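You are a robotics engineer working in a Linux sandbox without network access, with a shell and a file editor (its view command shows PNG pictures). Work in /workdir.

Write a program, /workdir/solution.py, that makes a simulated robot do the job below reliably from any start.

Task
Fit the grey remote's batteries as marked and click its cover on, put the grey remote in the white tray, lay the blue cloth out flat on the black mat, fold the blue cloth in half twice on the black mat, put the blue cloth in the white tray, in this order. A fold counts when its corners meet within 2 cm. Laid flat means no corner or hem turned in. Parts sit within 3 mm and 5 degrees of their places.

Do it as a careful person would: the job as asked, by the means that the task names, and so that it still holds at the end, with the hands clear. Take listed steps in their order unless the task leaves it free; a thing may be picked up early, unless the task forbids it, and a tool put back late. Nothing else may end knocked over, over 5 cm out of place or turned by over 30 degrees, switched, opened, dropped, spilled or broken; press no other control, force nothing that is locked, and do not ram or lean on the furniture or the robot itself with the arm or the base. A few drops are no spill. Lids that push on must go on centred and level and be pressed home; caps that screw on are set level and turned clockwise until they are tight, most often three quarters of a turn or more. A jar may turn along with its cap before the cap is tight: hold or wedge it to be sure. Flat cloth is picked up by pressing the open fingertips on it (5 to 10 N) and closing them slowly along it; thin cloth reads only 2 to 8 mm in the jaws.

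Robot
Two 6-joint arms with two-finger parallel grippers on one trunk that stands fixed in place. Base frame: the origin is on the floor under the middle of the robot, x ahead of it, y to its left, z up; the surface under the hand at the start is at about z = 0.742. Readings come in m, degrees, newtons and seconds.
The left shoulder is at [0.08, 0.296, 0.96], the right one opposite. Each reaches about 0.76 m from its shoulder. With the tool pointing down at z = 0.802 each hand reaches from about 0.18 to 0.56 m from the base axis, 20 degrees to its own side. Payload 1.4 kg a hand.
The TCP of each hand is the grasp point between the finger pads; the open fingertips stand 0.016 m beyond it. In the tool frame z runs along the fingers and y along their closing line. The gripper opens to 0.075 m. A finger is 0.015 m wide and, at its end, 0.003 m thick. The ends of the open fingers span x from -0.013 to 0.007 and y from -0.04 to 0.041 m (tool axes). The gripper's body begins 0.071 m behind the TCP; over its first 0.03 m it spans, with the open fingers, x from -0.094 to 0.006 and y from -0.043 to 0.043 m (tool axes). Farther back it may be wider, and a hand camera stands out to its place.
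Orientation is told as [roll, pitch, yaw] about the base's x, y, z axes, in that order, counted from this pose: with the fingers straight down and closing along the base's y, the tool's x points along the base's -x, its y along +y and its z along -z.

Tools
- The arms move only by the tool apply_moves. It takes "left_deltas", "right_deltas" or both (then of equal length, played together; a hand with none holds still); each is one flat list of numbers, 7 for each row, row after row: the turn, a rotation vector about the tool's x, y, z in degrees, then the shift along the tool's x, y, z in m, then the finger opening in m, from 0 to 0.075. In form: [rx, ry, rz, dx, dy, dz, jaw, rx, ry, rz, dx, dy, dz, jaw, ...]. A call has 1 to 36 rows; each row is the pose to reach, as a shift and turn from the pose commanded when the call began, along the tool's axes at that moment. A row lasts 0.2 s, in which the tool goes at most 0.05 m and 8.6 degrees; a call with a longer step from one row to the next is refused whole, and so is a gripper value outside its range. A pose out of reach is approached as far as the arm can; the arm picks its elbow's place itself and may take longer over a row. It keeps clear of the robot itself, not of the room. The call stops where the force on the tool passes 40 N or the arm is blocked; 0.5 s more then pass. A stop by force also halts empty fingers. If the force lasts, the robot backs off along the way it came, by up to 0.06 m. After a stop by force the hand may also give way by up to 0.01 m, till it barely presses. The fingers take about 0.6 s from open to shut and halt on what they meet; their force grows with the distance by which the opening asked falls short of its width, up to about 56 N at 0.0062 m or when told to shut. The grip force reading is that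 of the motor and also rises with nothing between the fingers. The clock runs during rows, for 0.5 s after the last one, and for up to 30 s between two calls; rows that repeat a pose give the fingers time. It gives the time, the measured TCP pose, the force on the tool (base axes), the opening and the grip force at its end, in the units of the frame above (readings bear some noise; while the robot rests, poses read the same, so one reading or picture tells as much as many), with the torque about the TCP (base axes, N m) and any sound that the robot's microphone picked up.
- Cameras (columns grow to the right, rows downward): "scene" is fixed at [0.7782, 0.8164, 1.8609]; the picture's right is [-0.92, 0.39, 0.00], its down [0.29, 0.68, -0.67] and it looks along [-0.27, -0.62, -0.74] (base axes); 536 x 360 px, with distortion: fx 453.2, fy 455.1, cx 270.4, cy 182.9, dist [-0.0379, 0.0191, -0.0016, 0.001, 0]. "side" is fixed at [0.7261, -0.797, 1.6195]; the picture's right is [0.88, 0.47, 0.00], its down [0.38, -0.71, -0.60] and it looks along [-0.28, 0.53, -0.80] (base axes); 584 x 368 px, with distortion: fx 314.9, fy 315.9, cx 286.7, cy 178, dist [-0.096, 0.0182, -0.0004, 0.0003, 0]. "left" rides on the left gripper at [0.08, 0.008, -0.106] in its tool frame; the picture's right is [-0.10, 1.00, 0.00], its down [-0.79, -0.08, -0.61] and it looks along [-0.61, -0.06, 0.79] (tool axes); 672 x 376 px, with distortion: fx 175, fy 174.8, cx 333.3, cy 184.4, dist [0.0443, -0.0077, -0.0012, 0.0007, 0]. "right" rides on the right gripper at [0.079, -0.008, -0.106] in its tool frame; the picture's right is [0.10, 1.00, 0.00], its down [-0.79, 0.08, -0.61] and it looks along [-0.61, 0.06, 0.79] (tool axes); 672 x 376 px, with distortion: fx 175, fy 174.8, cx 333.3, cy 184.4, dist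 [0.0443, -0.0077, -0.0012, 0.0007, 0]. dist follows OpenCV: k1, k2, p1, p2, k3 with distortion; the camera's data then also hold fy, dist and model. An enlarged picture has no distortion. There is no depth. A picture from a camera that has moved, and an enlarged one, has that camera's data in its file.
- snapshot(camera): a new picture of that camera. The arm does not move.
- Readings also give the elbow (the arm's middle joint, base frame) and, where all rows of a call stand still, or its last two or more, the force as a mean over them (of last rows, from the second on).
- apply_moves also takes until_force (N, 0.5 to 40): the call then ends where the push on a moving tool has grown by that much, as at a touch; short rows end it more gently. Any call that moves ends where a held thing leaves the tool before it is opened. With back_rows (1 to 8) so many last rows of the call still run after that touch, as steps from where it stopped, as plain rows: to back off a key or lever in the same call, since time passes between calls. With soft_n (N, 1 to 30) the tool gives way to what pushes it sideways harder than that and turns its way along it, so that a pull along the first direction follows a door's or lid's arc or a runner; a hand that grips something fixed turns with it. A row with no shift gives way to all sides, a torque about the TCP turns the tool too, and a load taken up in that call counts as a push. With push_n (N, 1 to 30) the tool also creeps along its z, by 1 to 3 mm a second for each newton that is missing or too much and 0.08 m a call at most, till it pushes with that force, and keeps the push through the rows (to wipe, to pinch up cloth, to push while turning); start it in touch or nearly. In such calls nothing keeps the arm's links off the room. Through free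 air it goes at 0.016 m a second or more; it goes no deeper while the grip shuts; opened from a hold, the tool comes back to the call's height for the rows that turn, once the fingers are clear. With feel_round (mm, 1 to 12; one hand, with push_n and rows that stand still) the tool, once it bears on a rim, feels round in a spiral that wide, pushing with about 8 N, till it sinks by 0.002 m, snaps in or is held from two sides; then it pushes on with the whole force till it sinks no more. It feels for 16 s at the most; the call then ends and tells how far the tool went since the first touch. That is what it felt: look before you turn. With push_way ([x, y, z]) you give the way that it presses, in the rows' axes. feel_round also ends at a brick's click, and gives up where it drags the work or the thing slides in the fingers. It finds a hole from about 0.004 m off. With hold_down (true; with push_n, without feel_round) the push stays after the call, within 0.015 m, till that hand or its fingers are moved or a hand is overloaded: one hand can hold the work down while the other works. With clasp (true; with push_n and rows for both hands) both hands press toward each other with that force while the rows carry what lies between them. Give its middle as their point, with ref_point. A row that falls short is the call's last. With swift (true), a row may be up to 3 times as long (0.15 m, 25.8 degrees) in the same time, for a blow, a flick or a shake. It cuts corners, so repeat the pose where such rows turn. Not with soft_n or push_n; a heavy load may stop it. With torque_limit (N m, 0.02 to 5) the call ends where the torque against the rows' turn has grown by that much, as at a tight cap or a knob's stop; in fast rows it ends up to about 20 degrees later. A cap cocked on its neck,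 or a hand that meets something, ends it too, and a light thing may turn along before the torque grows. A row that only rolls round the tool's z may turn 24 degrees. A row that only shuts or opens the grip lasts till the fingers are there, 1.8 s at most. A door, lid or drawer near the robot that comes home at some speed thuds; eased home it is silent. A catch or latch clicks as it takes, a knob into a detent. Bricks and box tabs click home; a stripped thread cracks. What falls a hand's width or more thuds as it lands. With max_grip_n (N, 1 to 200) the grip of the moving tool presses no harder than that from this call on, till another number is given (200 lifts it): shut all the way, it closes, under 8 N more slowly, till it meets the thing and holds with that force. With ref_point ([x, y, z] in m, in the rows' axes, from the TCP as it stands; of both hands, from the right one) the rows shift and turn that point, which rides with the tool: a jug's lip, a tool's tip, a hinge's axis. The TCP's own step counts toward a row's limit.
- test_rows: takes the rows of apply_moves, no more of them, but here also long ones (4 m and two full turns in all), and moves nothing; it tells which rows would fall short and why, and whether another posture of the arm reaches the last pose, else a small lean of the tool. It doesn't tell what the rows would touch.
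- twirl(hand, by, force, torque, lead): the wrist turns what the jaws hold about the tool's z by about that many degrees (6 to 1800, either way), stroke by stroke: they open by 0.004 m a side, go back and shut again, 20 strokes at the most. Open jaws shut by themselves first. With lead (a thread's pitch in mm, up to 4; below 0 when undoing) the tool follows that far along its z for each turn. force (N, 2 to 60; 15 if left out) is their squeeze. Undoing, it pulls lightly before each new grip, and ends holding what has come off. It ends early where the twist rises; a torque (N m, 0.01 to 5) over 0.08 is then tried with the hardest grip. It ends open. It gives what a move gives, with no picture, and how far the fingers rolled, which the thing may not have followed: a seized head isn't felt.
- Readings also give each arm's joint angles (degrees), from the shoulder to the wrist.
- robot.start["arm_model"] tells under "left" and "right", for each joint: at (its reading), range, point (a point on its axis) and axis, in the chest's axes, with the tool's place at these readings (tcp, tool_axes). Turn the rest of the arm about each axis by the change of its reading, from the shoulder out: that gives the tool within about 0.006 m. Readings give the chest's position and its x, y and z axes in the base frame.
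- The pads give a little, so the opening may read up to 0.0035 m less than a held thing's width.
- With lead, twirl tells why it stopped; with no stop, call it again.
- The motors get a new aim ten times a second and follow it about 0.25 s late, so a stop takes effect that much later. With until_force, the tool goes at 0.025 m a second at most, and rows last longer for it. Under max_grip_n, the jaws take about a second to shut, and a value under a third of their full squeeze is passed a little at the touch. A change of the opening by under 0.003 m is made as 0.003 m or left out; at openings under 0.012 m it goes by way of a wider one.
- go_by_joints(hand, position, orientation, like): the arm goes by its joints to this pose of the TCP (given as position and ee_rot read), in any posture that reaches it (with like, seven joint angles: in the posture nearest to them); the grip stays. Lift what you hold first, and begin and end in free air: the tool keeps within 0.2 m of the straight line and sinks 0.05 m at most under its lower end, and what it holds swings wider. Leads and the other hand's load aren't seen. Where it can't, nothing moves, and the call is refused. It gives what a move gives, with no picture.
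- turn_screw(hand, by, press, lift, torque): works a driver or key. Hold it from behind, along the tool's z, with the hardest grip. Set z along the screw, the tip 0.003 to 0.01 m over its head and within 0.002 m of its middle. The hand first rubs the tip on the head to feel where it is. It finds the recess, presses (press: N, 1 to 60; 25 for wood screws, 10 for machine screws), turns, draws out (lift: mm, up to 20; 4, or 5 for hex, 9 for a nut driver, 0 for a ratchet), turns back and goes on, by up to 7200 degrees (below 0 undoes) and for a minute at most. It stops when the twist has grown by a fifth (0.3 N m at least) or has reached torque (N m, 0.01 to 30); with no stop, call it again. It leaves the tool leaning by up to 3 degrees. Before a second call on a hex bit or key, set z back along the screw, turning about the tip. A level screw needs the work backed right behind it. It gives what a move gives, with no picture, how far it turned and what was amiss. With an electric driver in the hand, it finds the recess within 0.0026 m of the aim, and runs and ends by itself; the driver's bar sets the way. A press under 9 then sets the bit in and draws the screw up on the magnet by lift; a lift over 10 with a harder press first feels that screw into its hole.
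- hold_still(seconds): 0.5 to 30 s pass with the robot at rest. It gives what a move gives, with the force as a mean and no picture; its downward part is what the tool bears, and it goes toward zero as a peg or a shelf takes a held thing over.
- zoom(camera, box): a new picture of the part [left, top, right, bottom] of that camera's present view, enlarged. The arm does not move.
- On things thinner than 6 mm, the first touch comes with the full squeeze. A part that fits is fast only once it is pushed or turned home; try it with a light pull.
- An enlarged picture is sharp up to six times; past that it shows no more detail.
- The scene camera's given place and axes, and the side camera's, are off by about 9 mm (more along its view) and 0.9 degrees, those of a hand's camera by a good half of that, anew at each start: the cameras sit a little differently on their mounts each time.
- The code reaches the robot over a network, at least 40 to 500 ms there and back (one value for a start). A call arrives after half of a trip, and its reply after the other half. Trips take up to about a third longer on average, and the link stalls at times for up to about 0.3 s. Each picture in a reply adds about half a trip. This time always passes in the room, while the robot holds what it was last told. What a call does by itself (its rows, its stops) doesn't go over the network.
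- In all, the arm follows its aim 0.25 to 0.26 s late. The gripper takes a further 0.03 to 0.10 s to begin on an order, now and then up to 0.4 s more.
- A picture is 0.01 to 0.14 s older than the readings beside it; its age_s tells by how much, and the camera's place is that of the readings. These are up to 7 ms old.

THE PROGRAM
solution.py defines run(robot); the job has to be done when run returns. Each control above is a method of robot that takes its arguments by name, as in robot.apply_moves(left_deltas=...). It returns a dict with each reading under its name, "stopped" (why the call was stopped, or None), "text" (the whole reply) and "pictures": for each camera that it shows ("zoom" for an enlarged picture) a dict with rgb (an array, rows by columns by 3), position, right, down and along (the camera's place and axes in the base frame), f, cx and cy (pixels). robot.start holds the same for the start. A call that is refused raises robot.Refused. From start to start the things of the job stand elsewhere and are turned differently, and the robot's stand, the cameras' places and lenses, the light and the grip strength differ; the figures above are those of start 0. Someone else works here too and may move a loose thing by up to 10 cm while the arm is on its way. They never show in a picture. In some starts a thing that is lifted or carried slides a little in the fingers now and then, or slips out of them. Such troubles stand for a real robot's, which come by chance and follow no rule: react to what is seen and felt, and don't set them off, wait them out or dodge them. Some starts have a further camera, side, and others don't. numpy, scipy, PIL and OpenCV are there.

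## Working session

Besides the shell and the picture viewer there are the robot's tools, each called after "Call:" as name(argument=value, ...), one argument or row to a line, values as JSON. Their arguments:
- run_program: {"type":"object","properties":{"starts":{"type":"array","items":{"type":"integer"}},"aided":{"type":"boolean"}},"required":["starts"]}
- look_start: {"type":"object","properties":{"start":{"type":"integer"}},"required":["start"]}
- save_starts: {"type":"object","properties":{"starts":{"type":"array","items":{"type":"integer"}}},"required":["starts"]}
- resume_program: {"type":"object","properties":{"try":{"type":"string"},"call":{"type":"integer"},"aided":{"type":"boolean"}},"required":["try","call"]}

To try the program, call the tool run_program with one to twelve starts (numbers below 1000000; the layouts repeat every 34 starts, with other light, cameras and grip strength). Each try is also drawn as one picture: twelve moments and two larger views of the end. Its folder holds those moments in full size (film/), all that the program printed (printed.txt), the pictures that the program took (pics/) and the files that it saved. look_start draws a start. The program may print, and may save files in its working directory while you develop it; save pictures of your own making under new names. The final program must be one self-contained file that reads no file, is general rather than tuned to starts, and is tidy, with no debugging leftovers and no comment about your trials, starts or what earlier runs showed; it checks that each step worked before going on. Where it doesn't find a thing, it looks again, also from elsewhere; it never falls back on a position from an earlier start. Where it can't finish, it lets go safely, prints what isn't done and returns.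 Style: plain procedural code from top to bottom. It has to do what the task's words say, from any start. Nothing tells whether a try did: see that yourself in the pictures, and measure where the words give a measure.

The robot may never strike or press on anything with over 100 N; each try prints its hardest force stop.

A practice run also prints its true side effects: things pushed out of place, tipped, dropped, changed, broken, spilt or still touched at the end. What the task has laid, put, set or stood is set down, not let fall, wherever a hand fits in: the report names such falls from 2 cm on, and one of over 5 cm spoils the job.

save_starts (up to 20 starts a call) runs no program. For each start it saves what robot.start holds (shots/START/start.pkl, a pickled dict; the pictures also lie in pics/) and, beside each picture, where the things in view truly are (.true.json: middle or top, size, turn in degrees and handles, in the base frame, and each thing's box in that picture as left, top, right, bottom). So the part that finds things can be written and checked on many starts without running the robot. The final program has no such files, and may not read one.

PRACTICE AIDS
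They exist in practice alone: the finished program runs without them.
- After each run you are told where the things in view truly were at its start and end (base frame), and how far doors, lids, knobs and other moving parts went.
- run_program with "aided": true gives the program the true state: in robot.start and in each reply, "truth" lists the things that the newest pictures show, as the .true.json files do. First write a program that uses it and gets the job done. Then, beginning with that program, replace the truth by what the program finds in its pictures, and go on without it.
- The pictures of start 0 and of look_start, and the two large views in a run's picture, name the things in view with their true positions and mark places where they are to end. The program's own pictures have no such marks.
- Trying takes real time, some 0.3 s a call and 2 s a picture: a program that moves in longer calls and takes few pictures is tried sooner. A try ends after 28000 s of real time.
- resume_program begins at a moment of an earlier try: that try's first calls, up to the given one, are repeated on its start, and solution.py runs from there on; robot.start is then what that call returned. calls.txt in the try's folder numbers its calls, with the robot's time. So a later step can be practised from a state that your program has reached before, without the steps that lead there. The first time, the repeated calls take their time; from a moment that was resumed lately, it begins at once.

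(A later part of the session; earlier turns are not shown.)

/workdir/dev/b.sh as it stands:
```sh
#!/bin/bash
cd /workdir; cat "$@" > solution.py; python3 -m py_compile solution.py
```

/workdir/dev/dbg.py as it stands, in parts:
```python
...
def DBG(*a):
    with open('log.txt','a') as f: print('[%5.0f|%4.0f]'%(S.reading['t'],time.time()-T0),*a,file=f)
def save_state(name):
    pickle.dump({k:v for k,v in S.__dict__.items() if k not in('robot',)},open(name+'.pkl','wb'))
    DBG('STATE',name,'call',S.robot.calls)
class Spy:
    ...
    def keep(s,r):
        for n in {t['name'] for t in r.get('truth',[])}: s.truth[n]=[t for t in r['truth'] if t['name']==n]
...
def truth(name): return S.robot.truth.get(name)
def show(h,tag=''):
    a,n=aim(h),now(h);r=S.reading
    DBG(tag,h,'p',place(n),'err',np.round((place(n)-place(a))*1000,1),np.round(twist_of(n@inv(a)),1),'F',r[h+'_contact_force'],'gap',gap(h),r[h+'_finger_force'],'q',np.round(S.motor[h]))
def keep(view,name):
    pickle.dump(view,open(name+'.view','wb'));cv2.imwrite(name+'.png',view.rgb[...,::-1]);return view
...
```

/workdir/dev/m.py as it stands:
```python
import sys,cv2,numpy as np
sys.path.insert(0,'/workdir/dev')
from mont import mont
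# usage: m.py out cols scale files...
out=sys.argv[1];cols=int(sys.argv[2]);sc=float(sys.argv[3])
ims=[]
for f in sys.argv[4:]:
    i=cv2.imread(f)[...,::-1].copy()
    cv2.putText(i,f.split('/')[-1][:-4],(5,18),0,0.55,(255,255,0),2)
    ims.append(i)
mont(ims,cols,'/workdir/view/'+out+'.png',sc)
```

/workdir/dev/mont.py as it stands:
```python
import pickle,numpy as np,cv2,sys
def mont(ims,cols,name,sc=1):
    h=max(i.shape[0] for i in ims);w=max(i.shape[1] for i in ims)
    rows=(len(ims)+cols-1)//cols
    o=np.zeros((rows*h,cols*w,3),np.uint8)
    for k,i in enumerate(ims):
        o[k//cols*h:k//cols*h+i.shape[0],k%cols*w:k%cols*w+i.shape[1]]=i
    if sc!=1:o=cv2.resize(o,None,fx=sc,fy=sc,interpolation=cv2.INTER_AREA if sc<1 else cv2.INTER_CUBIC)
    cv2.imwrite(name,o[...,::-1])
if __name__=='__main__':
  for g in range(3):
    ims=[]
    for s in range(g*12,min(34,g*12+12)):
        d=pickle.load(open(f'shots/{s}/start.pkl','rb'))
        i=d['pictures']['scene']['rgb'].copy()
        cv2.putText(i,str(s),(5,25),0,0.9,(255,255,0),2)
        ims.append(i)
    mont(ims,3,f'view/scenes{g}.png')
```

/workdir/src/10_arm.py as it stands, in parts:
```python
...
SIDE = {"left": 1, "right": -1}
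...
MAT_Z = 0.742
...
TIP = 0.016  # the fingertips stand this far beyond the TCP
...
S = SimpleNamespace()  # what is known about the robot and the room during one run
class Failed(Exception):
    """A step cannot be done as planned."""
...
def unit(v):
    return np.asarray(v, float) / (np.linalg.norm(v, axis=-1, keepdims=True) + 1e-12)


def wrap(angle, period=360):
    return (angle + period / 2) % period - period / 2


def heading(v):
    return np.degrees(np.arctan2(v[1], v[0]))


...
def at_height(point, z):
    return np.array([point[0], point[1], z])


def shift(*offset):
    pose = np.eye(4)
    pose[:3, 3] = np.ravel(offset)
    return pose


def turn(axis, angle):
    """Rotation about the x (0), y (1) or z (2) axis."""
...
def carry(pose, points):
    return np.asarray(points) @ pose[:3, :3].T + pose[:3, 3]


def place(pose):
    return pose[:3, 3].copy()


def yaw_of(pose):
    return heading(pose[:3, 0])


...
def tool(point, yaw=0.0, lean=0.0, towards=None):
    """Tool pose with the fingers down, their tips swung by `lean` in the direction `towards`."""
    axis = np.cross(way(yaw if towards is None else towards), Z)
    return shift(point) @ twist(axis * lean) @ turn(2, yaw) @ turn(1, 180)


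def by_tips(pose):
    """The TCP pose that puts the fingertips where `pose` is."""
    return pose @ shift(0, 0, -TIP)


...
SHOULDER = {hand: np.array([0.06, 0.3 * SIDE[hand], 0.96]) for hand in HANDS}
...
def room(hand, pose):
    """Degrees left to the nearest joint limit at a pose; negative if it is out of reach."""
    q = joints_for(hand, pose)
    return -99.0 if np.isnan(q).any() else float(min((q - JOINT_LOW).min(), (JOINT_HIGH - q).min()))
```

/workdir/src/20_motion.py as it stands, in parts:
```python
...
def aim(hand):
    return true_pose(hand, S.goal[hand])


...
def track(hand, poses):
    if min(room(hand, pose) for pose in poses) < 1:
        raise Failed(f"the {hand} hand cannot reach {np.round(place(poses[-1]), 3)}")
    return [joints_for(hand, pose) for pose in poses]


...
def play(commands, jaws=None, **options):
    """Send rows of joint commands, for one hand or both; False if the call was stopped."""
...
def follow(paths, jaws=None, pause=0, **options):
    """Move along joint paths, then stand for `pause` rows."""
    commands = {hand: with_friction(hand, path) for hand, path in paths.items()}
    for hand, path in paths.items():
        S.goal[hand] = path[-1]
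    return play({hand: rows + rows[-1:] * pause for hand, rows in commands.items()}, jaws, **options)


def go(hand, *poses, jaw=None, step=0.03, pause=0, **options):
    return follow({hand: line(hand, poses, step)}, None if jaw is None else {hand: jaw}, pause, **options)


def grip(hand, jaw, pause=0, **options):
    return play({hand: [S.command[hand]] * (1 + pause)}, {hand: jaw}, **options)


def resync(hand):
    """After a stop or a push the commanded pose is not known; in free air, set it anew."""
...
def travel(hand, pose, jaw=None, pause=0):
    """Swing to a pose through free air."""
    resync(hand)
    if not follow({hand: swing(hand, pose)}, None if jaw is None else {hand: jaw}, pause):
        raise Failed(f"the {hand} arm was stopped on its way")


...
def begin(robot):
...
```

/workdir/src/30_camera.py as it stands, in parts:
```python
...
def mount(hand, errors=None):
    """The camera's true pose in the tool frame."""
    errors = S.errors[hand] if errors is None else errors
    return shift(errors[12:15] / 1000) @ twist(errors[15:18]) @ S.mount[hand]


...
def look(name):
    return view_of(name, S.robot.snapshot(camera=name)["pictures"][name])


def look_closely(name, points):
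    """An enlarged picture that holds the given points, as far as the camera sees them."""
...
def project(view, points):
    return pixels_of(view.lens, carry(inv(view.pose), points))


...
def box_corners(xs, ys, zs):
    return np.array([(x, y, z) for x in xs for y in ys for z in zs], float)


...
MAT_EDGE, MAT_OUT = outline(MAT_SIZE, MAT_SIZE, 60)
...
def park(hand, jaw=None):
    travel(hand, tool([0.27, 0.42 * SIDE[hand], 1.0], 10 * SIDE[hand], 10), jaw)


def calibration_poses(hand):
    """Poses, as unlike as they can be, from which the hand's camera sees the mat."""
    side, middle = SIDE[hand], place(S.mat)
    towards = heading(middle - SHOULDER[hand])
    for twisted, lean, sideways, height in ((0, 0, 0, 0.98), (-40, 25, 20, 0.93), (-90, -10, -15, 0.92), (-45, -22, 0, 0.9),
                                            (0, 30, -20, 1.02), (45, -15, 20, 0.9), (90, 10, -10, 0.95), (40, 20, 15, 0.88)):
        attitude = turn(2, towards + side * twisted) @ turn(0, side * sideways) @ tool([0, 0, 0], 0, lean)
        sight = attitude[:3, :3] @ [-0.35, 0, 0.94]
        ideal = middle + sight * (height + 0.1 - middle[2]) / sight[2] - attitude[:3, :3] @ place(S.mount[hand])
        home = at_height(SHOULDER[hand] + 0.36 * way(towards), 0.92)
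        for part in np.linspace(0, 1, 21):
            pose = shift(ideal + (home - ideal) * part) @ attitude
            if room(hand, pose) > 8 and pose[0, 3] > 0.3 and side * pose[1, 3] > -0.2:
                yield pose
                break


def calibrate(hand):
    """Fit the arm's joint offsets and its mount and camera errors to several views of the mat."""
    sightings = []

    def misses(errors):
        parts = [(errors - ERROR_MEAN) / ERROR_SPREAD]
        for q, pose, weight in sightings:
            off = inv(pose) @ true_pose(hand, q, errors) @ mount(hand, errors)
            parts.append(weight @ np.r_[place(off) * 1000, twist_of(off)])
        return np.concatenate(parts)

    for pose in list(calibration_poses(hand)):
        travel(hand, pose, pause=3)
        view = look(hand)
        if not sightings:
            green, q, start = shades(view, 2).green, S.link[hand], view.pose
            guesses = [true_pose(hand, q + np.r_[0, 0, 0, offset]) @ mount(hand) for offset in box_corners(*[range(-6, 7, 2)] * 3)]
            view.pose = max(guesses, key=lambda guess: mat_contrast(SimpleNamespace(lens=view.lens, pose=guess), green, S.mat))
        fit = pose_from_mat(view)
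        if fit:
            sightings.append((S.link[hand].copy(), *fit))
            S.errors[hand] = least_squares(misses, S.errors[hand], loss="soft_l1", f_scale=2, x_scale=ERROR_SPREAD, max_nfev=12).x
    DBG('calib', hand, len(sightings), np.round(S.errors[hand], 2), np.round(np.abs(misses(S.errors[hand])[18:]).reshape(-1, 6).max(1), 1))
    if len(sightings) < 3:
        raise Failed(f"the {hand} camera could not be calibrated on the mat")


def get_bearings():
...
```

```bash
cd /workdir; python3 - <<'E'
a=open('src/30_camera.py').read()
i=a.index('def calibration_poses');j=a.index('def calibrate(')
a=a[:i]+'''def calibration_poses(hand):
    """Poses of very unlike attitudes, each placed so that the hand's camera sees much of the mat."""
    side, edge = SIDE[hand], carry(S.mat, MAT_EDGE[::4])
    towards = heading(place(S.mat) - SHOULDER[hand])
    spots = box_corners(np.arange(0.3, 0.56, 0.06), side * np.arange(-0.12, 0.25, 0.06), (0.89, 0.94, 1.0))

    def edges_in_view(pose):
        trial = SimpleNamespace(lens=S.lens[hand], pose=pose @ mount(hand))
        pixels = project(trial, edge) / trial.lens.size
        inside = (np.abs(pixels - 0.5) < 0.47).all(1) & ((pixels[:, 1] < 0.42) | (np.abs(pixels[:, 0] - 0.5) > 0.24))
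        return np.sqrt(inside.reshape(4, -1).sum(1)).sum()

    for twisted, lean, sideways in ((0, 10, 0), (-45, 20, 15), (-90, -15, -15), (-40, -25, 0),
                                    (0, -20, -25), (45, -15, 20), (90, 0, -10), (20, 25, 0)):
        attitude = turn(2, towards + side * twisted) @ turn(0, side * sideways) @ tool([0, 0, 0], 0, lean)
        poses = [pose for pose in (shift(spot) @ attitude for spot in spots) if room(hand, pose) > 6]
        if poses:
            yield max(poses, key=edges_in_view)


'''+a[j:]
open('src/30_camera.py','w').write(a)
E
cat >> dev/dbg.py <<'E'
def W(p):
    m=truth('black mat')[0]['top']; return carry(S.mat@turn(2,wrap(-yaw_of(S.mat),90)+yaw_of(S.mat))@shift(-np.array(m)),p)
def tcorners(): return W(np.array(truth('blue cloth')[0]['own_corners']))
def tcloth(tag=''):
    c=truth('blue cloth')[0];DBG(tag,'cloth',np.round(tcorners(),3).tolist(),'open',c['lies_open'],'top',c['top_z'])
def shot(name,cam,centre,half=0.22):
    v=look_closely(cam,np.array(centre)+box_corners(*[(-half*.7,half*.7)]*3));return keep(v,name)
E
cat > dev/c0.py <<'E'
def reach_pose(hand, point, twisted=0.0, lean=0.0):
    azimuth = heading(point - SHOULDER[hand])
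    for more in np.arange(lean, 100, 1.5):
        pose = by_tips(tool(point, azimuth + twisted, more, azimuth))
        if room(hand, pose) > 3:
            return pose
    raise Failed(f"the {hand} hand cannot reach {np.round(point, 3)}")
def tips(hand): return carry(aim(hand),[0,0,TIP])
def twist_now(hand): return SIDE[hand]*0+np.clip(-S.goal[hand][5]*-1,-100,100)
def drag_path(hand, points, twisted=0.0, lean=0.0, step=0.02, counts=None):
    path=[];start=tips(hand)
    for k,p in enumerate(points):
        n=counts[k] if counts else int(np.linalg.norm(p-start)/step)+1
        path+=[start+(p-start)*i/n for i in range(1,n+1)];start=p
    qs=np.array(track(hand,[reach_pose(hand,p,twisted,lean) for p in path]))
    return list(qs)
def pinch_pose(hand, point, closing):
    best=None
    for lean in range(0,42,3):
      for off in (0,10,-10,20,-20,30,-30,45,-45,60,-60,75,-75,90):
        for yaw in (closing+90+off,closing-90+off):
            pose=by_tips(tool(point,yaw,lean))
            cost=lean+abs(off)*0.5+abs(wrap(yaw-heading(point-SHOULDER[hand])))*0.05
            if (best is None or cost<best[0]) and room(hand,pose)>3 and room(hand,shift(0,0,0.05)@pose)>1: best=(cost,pose)
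    if best is None: raise Failed('no pinch pose')
    return best[1]
def pinch(hand, point, closing, opening=0.04, push=6, tag=None):
    pose=pinch_pose(hand,at_height(point,MAT_Z+0.002),closing)
    travel(hand,shift(0,0,0.05)@pose,opening)
    go(hand,shift(0,0,0.004)@pose,step=0.015,pause=1)
    if tag: keep(look(hand),tag+'a')
    play({hand:[S.command[hand]]*4},push_n=push);show(hand,'pushed')
    play({hand:[S.command[hand]]*10},{hand:list(np.linspace(opening,0,9))},push_n=push);show(hand,'closed')
    if tag: keep(look(hand),tag+'b')
    go(hand,shift(0,0,0.045)@aim(hand));resync(hand);show(hand,'lifted')
    if tag: keep(look(hand),tag+'c')
    return pose
E
cat > dev/e6.py <<'E'
@guard
def run(robot):
    robot=Spy(robot);begin(robot);get_bearings()
    save_state('cal')
    m=place(S.mat);h='left';c=W(truth('blue cloth')[0]['centre'])
    p=reach_pose(h,at_height(c-[0.02,0,0],0.755));travel(h,shift(0,0,0.09)@p);go(h,p);grip(h,0);show(h)
    follow({h:drag_path(h,[at_height(tips(h),1.05),at_height(m+[0,-0.12,0],1.03)],step=0.03)},pause=3)
    follow({h:drag_path(h,[at_height(m+[0,-0.12,0],0.97),at_height(m+[0,0.11,0],0.77),at_height(m+[0,0.16,0],0.755)],step=0.02)})
    grip(h,0.05);go(h,shift(0,0,0.08)@aim(h));park(h);shot('a1','scene',m);tcloth()
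    save_state('laid')
    C=tcorners();k=C[:,1].argmin();c=W(truth('blue cloth')[0]['centre']);d=unit(at_height(c-C[k],0))
    h='right';pinch(h,C[k]+0.02*d,heading(d)+90,tag='p')
    follow({h:drag_path(h,[at_height(m,1.0),at_height(m,1.19)],step=0.03)},pause=5);show(h)
    shot('a2','scene',at_height(m,0.98),0.3);shot('a3','side',at_height(m,0.98),0.3);tcloth();keep(look('left'),'a4')
    save_state('hang')
    follow({h:drag_path(h,[at_height(m+[0,0.2,0],1.17),at_height(m+[0,-0.15,0],0.79),at_height(m+[0,-0.2,0],0.75)],step=0.025)})
    grip(h,0.04);go(h,shift(0,0,0.08)@aim(h));park(h);shot('a5','scene',m);tcloth()
E
dev/b.sh src/[123]*.py dev/dbg.py dev/c0.py dev/e6.py
cat > dev/v.sh <<'E'
#!/bin/bash
# v.sh glob cols scale : log + montage of last run(s)
cd /workdir; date; N=$(ls -d runs/*|tail -1|cut -c1-8); for R in $(ls -d $N*); do echo $R; cat $R/log.txt | cut -c1-${W:-220} | tail -${T:-60}; done
if [ -n "$1" ]; then python3 dev/m.py a ${2:-3} ${3:-0.8} $(ls $N*/$1.png | grep -v film.png); fi
E
chmod +x dev/v.sh
```

```text
(no output)
```

Call:
run_program(
  starts=[1],
  aided=true,
)

```text
start 1: the program ran to its end; ended at 66 s after 35 calls; force stops 0; side effects: none; picture: runs/010_start1/film.png
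truly, at the start (base frame, m): grey remote middle [0.362, 0.299, 0.751], turned -94.0 degrees; red battery middle [0.269, 0.489, 0.747], turned 28.0 degrees; red battery middle [0.223, 0.281, 0.747], turned -67.0 degrees; battery cover middle [0.288, 0.243, 0.746], turned -81.0 degrees; white tray top [0.485, -0.418, 0.744], turned -67.0 degrees; blue cloth middle [0.549, 0.351, 0.757], its own corners [[0.447, 0.368, 0.741], [0.49, 0.269, 0.741], [0.627, 0.377, 0.741], [0.498, 0.445, 0.747]], 30% lying open; black mat top [0.436, -0.03, 0.742], turned -90.0 degrees; battery rest middle [0.269, 0.35, 0.745], turned -90.0 degrees
truly, at the end (base frame, m): grey remote middle [0.362, 0.299, 0.751], turned -94.0 degrees; red battery middle [0.269, 0.489, 0.747], turned 28.0 degrees; red battery middle [0.223, 0.281, 0.747], turned -67.0 degrees; battery cover middle [0.288, 0.243, 0.746], turned -81.0 degrees; white tray top [0.485, -0.418, 0.744], turned -67.0 degrees; blue cloth middle [0.549, 0.351, 0.757], its own corners [[0.447, 0.368, 0.741], [0.49, 0.269, 0.741], [0.627, 0.377, 0.741], [0.498, 0.445, 0.747]], 30% lying open; black mat top [0.436, -0.03, 0.742], turned -90.0 degrees; battery rest middle [0.269, 0.35, 0.745], turned -90.0 degrees; white tray middle [0.485, -0.418, 0.752], turned -67.0 degrees; round lens middle [0.286, -0.705, 0.758], turned -90.0 degrees; round lens middle [0.336, -0.705, 0.758], turned -90.0 degrees; round lens middle [0.286, -0.745, 0.758], turned -90.0 degrees; round lens middle [0.336, -0.745, 0.758], turned -90.0 degrees
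```

```bash
cd /workdir; dev/v.sh '*'
```

```text
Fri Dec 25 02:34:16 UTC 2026
runs/010_start1
[   34|  34] calib right 7 [  0.    -0.34  -0.04  -0.79   0.14   3.36  -2.8  -19.06  -0.68  -0.08  -0.35   0.01   2.48   2.42  -3.14   0.29  -0.23   0.04] [1.6 1.4 1.4 0.5 1.9 1.4 2. ]
[   63|  63] calib left 7 [  0.1   -0.03  -0.58  -0.84   1.65   0.87  -3.3  -16.97  -4.22   0.02  -0.82  -0.65   5.55   1.06  -5.97  -0.36   0.19  -0.02] [1.5 0.8 3.1 1.5 2.5 2.3 0.5]
[   66|  66] STATE cal call 35
[   66|  66] Traceback (most recent call last):
  File "solution.py", line 702, in run
    try: f(robot)
         ~^^^^^^^
  File "solution.py", line 754, in run
    p=reach_pose(h,at_height(c-[0.02,0,0],0.755));travel(h,shift(0,0,0.09)@p);go(h,p);grip(h,0);show(h)
                                                  ~~~~~~^^^^^^^^^^^^^^^^^^^^^
  File "solution.py", line 343, in travel
    if not follow({hand: swing(hand, pose)}, None if jaw is None else {hand: jaw}, pause):
                         ~~~~~^^^^^^^^^^^^
  File "solution.py", line 335, in swing
    start, end = S.goal[hand], track(hand, [pose])[0]
                               ~~~~~^^^^^^^^^^^^^^
  File "solution.py", line 257, in track
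    raise Failed(f"the {hand} hand cannot reach {np.round(place(poses[-1]), 3)}")
<run_path>.Failed: the left hand cannot reach [0.532 0.333 0.861]
Traceback (most recent call last):
  File "/workdir/dev/m.py", line 11, in <module>
    mont(ims,cols,'/workdir/view/'+out+'.png',sc)
    ~~~~^^^^^^^^^^^^^^^^^^^^^^^^^^^^^^^^^^^^^^^^^
  File "/workdir/dev/mont.py", line 3, in mont
    h=max(i.shape[0] for i in ims);w=max(i.shape[1] for i in ims)
ValueError: max() iterable argument is empty
```

View /workdir/view/a.png

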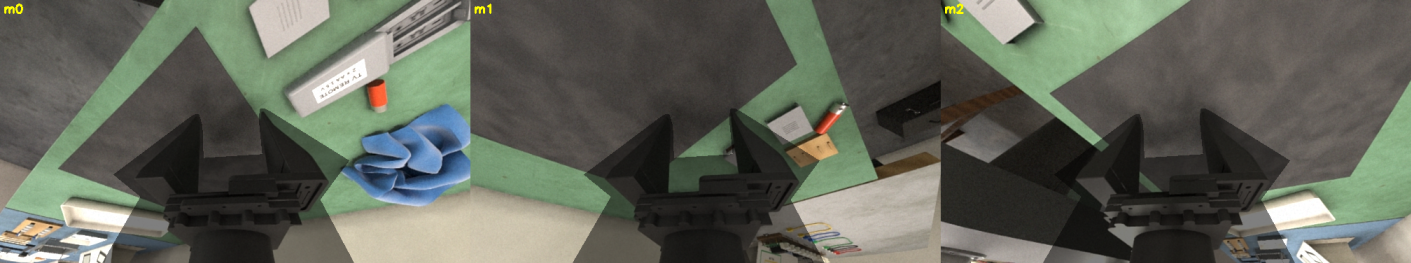

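```bash
cd /workdir; ls; ls src dev runs; wc -l src/*.py dev/*.py
```

```text
__pycache__
dev
pics
runs
shots
solution.py
src
start0
view
dev:
b.sh
c0.py
cal0.pkl
cal1.pkl
cal1.py
cal2.pkl
cal2.py
cal3.py
dbg.py
e1.py
e2.py
e3.py
e4.py
e5.py
e6.py
kin.py
lib0.py
m.py
mont.py
summ.py
t.py
v.sh

runs:
003_start20
004_start0
005_start0
006_start0
006_start1
006_start2
007_start1
008_start0
009_start0
010_start1

src:
10_arm.py
20_motion.py
30_camera.py
  204 src/10_arm.py
  177 src/20_motion.py
  289 src/30_camera.py
   37 dev/c0.py
   43 dev/cal1.py
   47 dev/cal2.py
   16 dev/cal3.py
   41 dev/dbg.py
   13 dev/e1.py
   19 dev/e2.py
   18 dev/e3.py
   29 dev/e4.py
   19 dev/e5.py
   17 dev/e6.py
   18 dev/kin.py
  112 dev/lib0.py
   11 dev/m.py
   18 dev/mont.py
   13 dev/summ.py
   17 dev/t.py
 1158 total
```

```bash
cd /workdir; cat src/10_arm.py src/20_motion.py
```

```text
"""Fit the remote's batteries and cover, then spread, fold and stow the cloth.

Poses are 4 x 4 matrices in the base frame, lengths are metres and angles degrees.
"""
from types import SimpleNamespace

import cv2
import numpy as np
from scipy.ndimage import map_coordinates
from scipy.optimize import least_squares
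from scipy.spatial.transform import Rotation

HANDS = ("left", "right")
SIDE = {"left": 1, "right": -1}
OTHER = {"left": "right", "right": "left"}
X, Y, Z = np.eye(3)

MAT_Z = 0.742
TABLE_Z = 0.740
MAT_SIZE = 0.42
TIP = 0.016  # the fingertips stand this far beyond the TCP
OPEN = 0.075

S = SimpleNamespace()  # what is known about the robot and the room during one run


class Failed(Exception):
    """A step cannot be done as planned."""


# ---------------------------------------------------------------- geometry

def unit(v):
    return np.asarray(v, float) / (np.linalg.norm(v, axis=-1, keepdims=True) + 1e-12)


def wrap(angle, period=360):
    return (angle + period / 2) % period - period / 2


def heading(v):
    return np.degrees(np.arctan2(v[1], v[0]))


def way(angle):
    return np.array([np.cos(np.radians(angle)), np.sin(np.radians(angle)), 0.0])


def at_height(point, z):
    return np.array([point[0], point[1], z])


def shift(*offset):
    pose = np.eye(4)
    pose[:3, 3] = np.ravel(offset)
    return pose


def turn(axis, angle):
    """Rotation about the x (0), y (1) or z (2) axis."""
    c, s = np.cos(np.radians(angle)), np.sin(np.radians(angle))
    i, j = (axis + 1) % 3, (axis + 2) % 3
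    pose = np.eye(4)
    pose[i, i], pose[i, j], pose[j, i], pose[j, j] = c, -s, s, c
    return pose


def twist(vector):
    pose = np.eye(4)
    pose[:3, :3] = cv2.Rodrigues(np.radians(np.asarray(vector, float)))[0]
    return pose


def twist_of(pose):
    return Rotation.from_matrix(pose[:3, :3]).as_rotvec(degrees=True)


def nudge(step):
    """Pose from three shifts in mm and a rotation vector in degrees."""
    return shift(np.asarray(step[:3]) / 1000) @ twist(step[3:6])


def inv(pose):
    return np.linalg.inv(pose)


def carry(pose, points):
    return np.asarray(points) @ pose[:3, :3].T + pose[:3, 3]


def place(pose):
    return pose[:3, 3].copy()


def yaw_of(pose):
    return heading(pose[:3, 0])


def moved_to(pose, point):
    return shift(point - place(pose)) @ pose


def between(a, b, part):
    turned = a @ twist(twist_of(inv(a) @ b) * part)
    return moved_to(turned, place(a) + (place(b) - place(a)) * part)


def tool(point, yaw=0.0, lean=0.0, towards=None):
    """Tool pose with the fingers down, their tips swung by `lean` in the direction `towards`."""
    axis = np.cross(way(yaw if towards is None else towards), Z)
    return shift(point) @ twist(axis * lean) @ turn(2, yaw) @ turn(1, 180)


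def by_tips(pose):
    """The TCP pose that puts the fingertips where `pose` is."""
    return pose @ shift(0, 0, -TIP)


# ---------------------------------------------------------------- kinematics

SHOULDER = {hand: np.array([0.06, 0.3 * SIDE[hand], 0.96]) for hand in HANDS}
UPPER_ARM, FOREARM, WRIST, HAND = 0.264, (-0.06, 0.245), 0.074, np.array([0.044, 0, 0.1663])
JOINT_LOW = np.array([-148, -88, 18, -88, 2, -118.0])
JOINT_HIGH = np.array([173, 118, 175, 88, 178, 118.0])
LINK_MASS = (1.2, 0.9, 0.45, 0.4, 0.7)
FLEX = np.array([0, 0.04, 0, 0.33, 0.85, 0.15])  # degrees per N m of load
PLAY = np.array([0.14, 0.03, 0.02, 0.04, 0.07, 0.05])  # backlash between motor and link
FRICTION = np.array([[-0.3, -1.4, -1.1, -0.65, -0.5, -0.5], [0.3, 1.25, 0.85, 0.65, 0.5, 0.5]])


def chain(hand, q):
    """Tool pose, and each joint's point and axis, at the joint angles q."""
    side = SIDE[hand]
    a = shift(SHOULDER[hand]) @ turn(2, -side * q[0])
    b = a @ shift(0.02, 0, 0) @ turn(1, q[1])
    c = b @ shift(0, 0, UPPER_ARM) @ turn(1, q[2])
    d = c @ shift(FOREARM[0], 0, FOREARM[1]) @ turn(1, q[3])
    e = d @ shift(0, 0, WRIST) @ turn(0, -side * q[4])
    pose = e @ turn(1, q[5]) @ turn(0, side * 90) @ shift(HAND)
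    points = np.array([link[:3, 3] for link in (a, b, c, d, e, e)])
    axes = np.array([-side * Z, b[:3, 1], b[:3, 1], b[:3, 1], -side * d[:3, 0], e[:3, 1]])
    return pose, points, axes


def forward(hand, q):
    return chain(hand, q)[0]


def inverse(hand, pose):
    """Joint angles for a tool pose, NaN where it is too far away."""
    side = SIDE[hand]
    wrist = carry(pose, -HAND) - SHOULDER[hand]
    azimuth = heading(wrist)
    local = turn(2, -azimuth) @ pose
    pitch = np.arctan2(local[0, 2], local[2, 2]) % (2 * np.pi)
    q5 = np.degrees(np.arccos(np.clip(-side * local[1, 2], -1, 1)))
    x = np.hypot(wrist[0], wrist[1]) - 0.02 - WRIST * np.sin(pitch)
    z = wrist[2] - WRIST * np.cos(pitch)
    lower = np.hypot(*FOREARM)
    cosine = (x * x + z * z - UPPER_ARM ** 2 - lower ** 2) / (2 * UPPER_ARM * lower)
    if abs(cosine) > 1:
        return np.full(6, np.nan)
    bend = np.arccos(cosine)
    q2 = np.degrees(np.arctan2(x, z) - np.arctan2(lower * np.sin(bend), UPPER_ARM + lower * cosine))
    q3 = np.degrees(bend + np.arctan2(-FOREARM[0], FOREARM[1]))
    pitch = np.degrees(pitch)
    rest = (turn(1, pitch) @ turn(0, -side * q5)).T @ local @ turn(0, -side * 90)
    return np.array([-side * azimuth, q2, q3, pitch - q2 - q3, q5, np.degrees(np.arctan2(rest[0, 2], rest[0, 0]))])


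def weight_torque(hand, q):
    pose, points, axes = chain(hand, q)
    centres = [(points[1] + points[2]) / 2, (points[2] + points[3]) / 2, (points[3] + points[4]) / 2,
               points[4] + 0.015 * pose[:3, 2], points[4] + pose[:3, :3] @ [0.005, 0, 0.07]]
    torque = np.zeros(6)
    for link, (centre, mass) in enumerate(zip(centres, LINK_MASS)):
        arm = centre - points[:link + 2]
        torque[:link + 2] += 9.81 * mass * (axes[:link + 2, 1] * arm[:, 0] - axes[:link + 2, 0] * arm[:, 1])
    return torque


def footing(hand, errors):
    """How the arm's mount is truly displaced. errors: 6 joint offsets, 6 of the mount, 6 of the camera."""
    return shift(SHOULDER[hand]) @ nudge(errors[6:12]) @ shift(-SHOULDER[hand])


def true_pose(hand, q, errors=None):
    errors = S.errors[hand] if errors is None else errors
    return footing(hand, errors) @ forward(hand, q + errors[:6] + FLEX * weight_torque(hand, q))


def joints_for(hand, pose):
    """The joint readings at which the tool truly stands at `pose`."""
    errors = S.errors[hand]
    q = inverse(hand, inv(footing(hand, errors)) @ pose)
    return q - errors[:6] - FLEX * weight_torque(hand, q)


def room(hand, pose):
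    """Degrees left to the nearest joint limit at a pose; negative if it is out of reach."""
    q = joints_for(hand, pose)
    return -99.0 if np.isnan(q).any() else float(min((q - JOINT_LOW).min(), (JOINT_HIGH - q).min()))


# ---------------------------------------------------------------- motion

def read_pose(hand):
    pose = shift(S.reading[hand + "_position"])
    pose[:3, :3] = Rotation.from_euler("xyz", S.reading[hand + "_ee_rot"], degrees=True).as_matrix()
    return pose @ turn(1, 180)


def note_joints(hand, pose):
    """Keep the motor angles, and the link angles that trail them by the backlash."""
    q = inverse(hand, pose)
    S.motor[hand] = np.delete(S.reading[hand + "_joint angles"], 2) if np.isnan(q).any() or q[2] < 22 else q
    S.link[hand] = np.clip(S.link.get(hand, S.motor[hand]), S.motor[hand] - PLAY, S.motor[hand] + PLAY)


def note(reply):
    S.reading = reply
    S.heard += [line for line in reply["text"].lower().splitlines() if "sound" in line or "heard" in line]
    for hand in HANDS:
        note_joints(hand, read_pose(hand))
    return reply


def now(hand):
    return true_pose(hand, S.link[hand])


def aim(hand):
    return true_pose(hand, S.goal[hand])


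def gap(hand):
    return S.reading[hand + "_finger_gap"]


def rest(seconds):
    note(S.robot.hold_still(seconds=seconds))


def line(hand, poses, step=0.03):
    """Joint angles along straight lines from the present aim through the poses."""
    path, start = [], aim(hand)
    for pose in poses:
        count = int(np.ceil(max(np.linalg.norm(place(pose) - place(start)) / step,
                                np.linalg.norm(twist_of(inv(start) @ pose)) / 7, 1e-6)))
        path += [between(start, pose, k / count) for k in range(1, count + 1)]
        start = pose
    return track(hand, path)


def track(hand, poses):
    if min(room(hand, pose) for pose in poses) < 1:
        raise Failed(f"the {hand} hand cannot reach {np.round(place(poses[-1]), 3)}")
    return [joints_for(hand, pose) for pose in poses]


def with_friction(hand, path):
    """Commands that lead each joint by its friction, on the side to which it is going."""
    commands, last = [], S.link[hand]
    lead = np.clip(S.command[hand] - last, *S.friction[hand])
    for q in path:
        going = np.abs(q - last) > 0.06
        lead = np.where(going, np.where(q > last, S.friction[hand][1], S.friction[hand][0]), lead)
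        last = np.where(going, q, last)
        commands.append(np.clip(last + lead, JOINT_LOW, JOINT_HIGH - 0.5))
    return commands


def play(commands, jaws=None, **options):
    """Send rows of joint commands, for one hand or both; False if the call was stopped."""
    count = max(len(rows) for rows in commands.values())
    rows = {hand: [] for hand in commands}
    last = {hand: S.command[hand] for hand in commands}
    for k in range(count):
        goal = {hand: path[min(k, len(path) - 1)] for hand, path in commands.items()}
        steps = [inv(forward(hand, last[hand])) @ forward(hand, goal[hand]) for hand in commands]
        parts = int(max(max(np.linalg.norm(place(s)) / 0.045, np.linalg.norm(twist_of(s)) / 8) for s in steps)) + 1
        for hand in commands:
            jaw = (jaws or {}).get(hand, S.jaw[hand])
            jaw = jaw[min(k, len(jaw) - 1)] if np.ndim(jaw) else jaw
            rows[hand] += [(last[hand] + (goal[hand] - last[hand]) * n / parts, jaw) for n in range(1, parts + 1)]
        last = goal
    for first in range(0, len(rows[hand]), 36):
        deltas = {}
        for hand in commands:
            back = inv(forward(hand, S.command[hand]))
            steps = [(back @ forward(hand, q), jaw) for q, jaw in rows[hand][first:first + 36]]
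            deltas[hand + "_deltas"] = [float(v) for step, jaw in steps for v in (*twist_of(step), *place(step), jaw)]
        reply = note(S.robot.apply_moves(**deltas, **options))
        short = bool(reply["stopped"]) or "short" in reply["text"]
        for hand in commands:
            S.command[hand], S.jaw[hand] = rows[hand][first:first + 36][-1]
            if short or "push_n" in options:
                S.command[hand], S.goal[hand] = S.motor[hand].copy(), S.link[hand].copy()
                S.unsure.add(hand)
        if short:
            return False
    return True


def follow(paths, jaws=None, pause=0, **options):
    """Move along joint paths, then stand for `pause` rows."""
    commands = {hand: with_friction(hand, path) for hand, path in paths.items()}
    for hand, path in paths.items():
        S.goal[hand] = path[-1]
    return play({hand: rows + rows[-1:] * pause for hand, rows in commands.items()}, jaws, **options)


def go(hand, *poses, jaw=None, step=0.03, pause=0, **options):
    return follow({hand: line(hand, poses, step)}, None if jaw is None else {hand: jaw}, pause, **options)


def grip(hand, jaw, pause=0, **options):
    return play({hand: [S.command[hand]] * (1 + pause)}, {hand: jaw}, **options)


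def resync(hand):
    """After a stop or a push the commanded pose is not known; in free air, set it anew."""
    if hand in S.unsure:
        pose = forward(hand, S.command[hand])
        angles = Rotation.from_matrix((pose @ turn(1, 180))[:3, :3]).as_euler("xyz", degrees=True)
        try:
            note(S.robot.go_by_joints(hand=hand, position=place(pose).tolist(), orientation=angles.tolist()))
            S.unsure.discard(hand)
        except S.robot.Refused:
            pass


def swing(hand, pose):
    """Joint angles from the present aim to a pose, evenly in every joint."""
    start, end = S.goal[hand], track(hand, [pose])[0]
    count = int(max(np.linalg.norm(place(pose) - place(aim(hand))) / 0.04, np.abs(end - start).max() / 7.5)) + 1
    return [start + (end - start) * k / count for k in range(1, count + 1)]


def travel(hand, pose, jaw=None, pause=0):
    """Swing to a pose through free air."""
    resync(hand)
    if not follow({hand: swing(hand, pose)}, None if jaw is None else {hand: jaw}, pause):
        raise Failed(f"the {hand} arm was stopped on its way")


def settle(hand, pose, within=0.001, tries=6):
    """Bring the tool exactly to a nearby pose, learning each joint's friction on the way."""
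    target = track(hand, [pose])[0]
    for _ in range(tries):
        off = inv(pose) @ now(hand)
        if np.linalg.norm(place(off)) < within and np.linalg.norm(twist_of(off)) < 1:
            return True
        before = S.link[hand]
        if not follow({hand: [target]}, pause=3):
            return False
        for joint in np.flatnonzero(np.abs(target - before) > 0.06):
            side = int(target[joint] > before[joint])
            lag = S.command[hand][joint] - S.link[hand][joint]
            S.friction[hand][side, joint] = np.clip(lag, FRICTION[side, joint] - 1, FRICTION[side, joint] + 1)
    return False


def begin(robot):
    S.__dict__.clear()
    S.robot, S.heard, S.unsure = robot, [], set(HANDS)
    S.motor, S.link, S.lens, S.mount, S.fixed = {}, {}, {}, {}, {}
    S.errors = {hand: ERROR_MEAN.copy() for hand in HANDS}
    S.friction = {hand: FRICTION.copy() for hand in HANDS}
    note(robot.start)
    S.jaw = {hand: min(gap(hand), OPEN) for hand in HANDS}
    S.goal = {hand: S.link[hand].copy() for hand in HANDS}
    S.command = {hand: S.motor[hand].copy() for hand in HANDS}
    for name, picture in robot.start["pictures"].items():
        S.lens[name] = lens_of(picture)
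        if name in HANDS:
            S.mount[name] = inv(read_pose(name)) @ given_pose(picture)
        else:
            S.fixed[name] = given_pose(picture)
```

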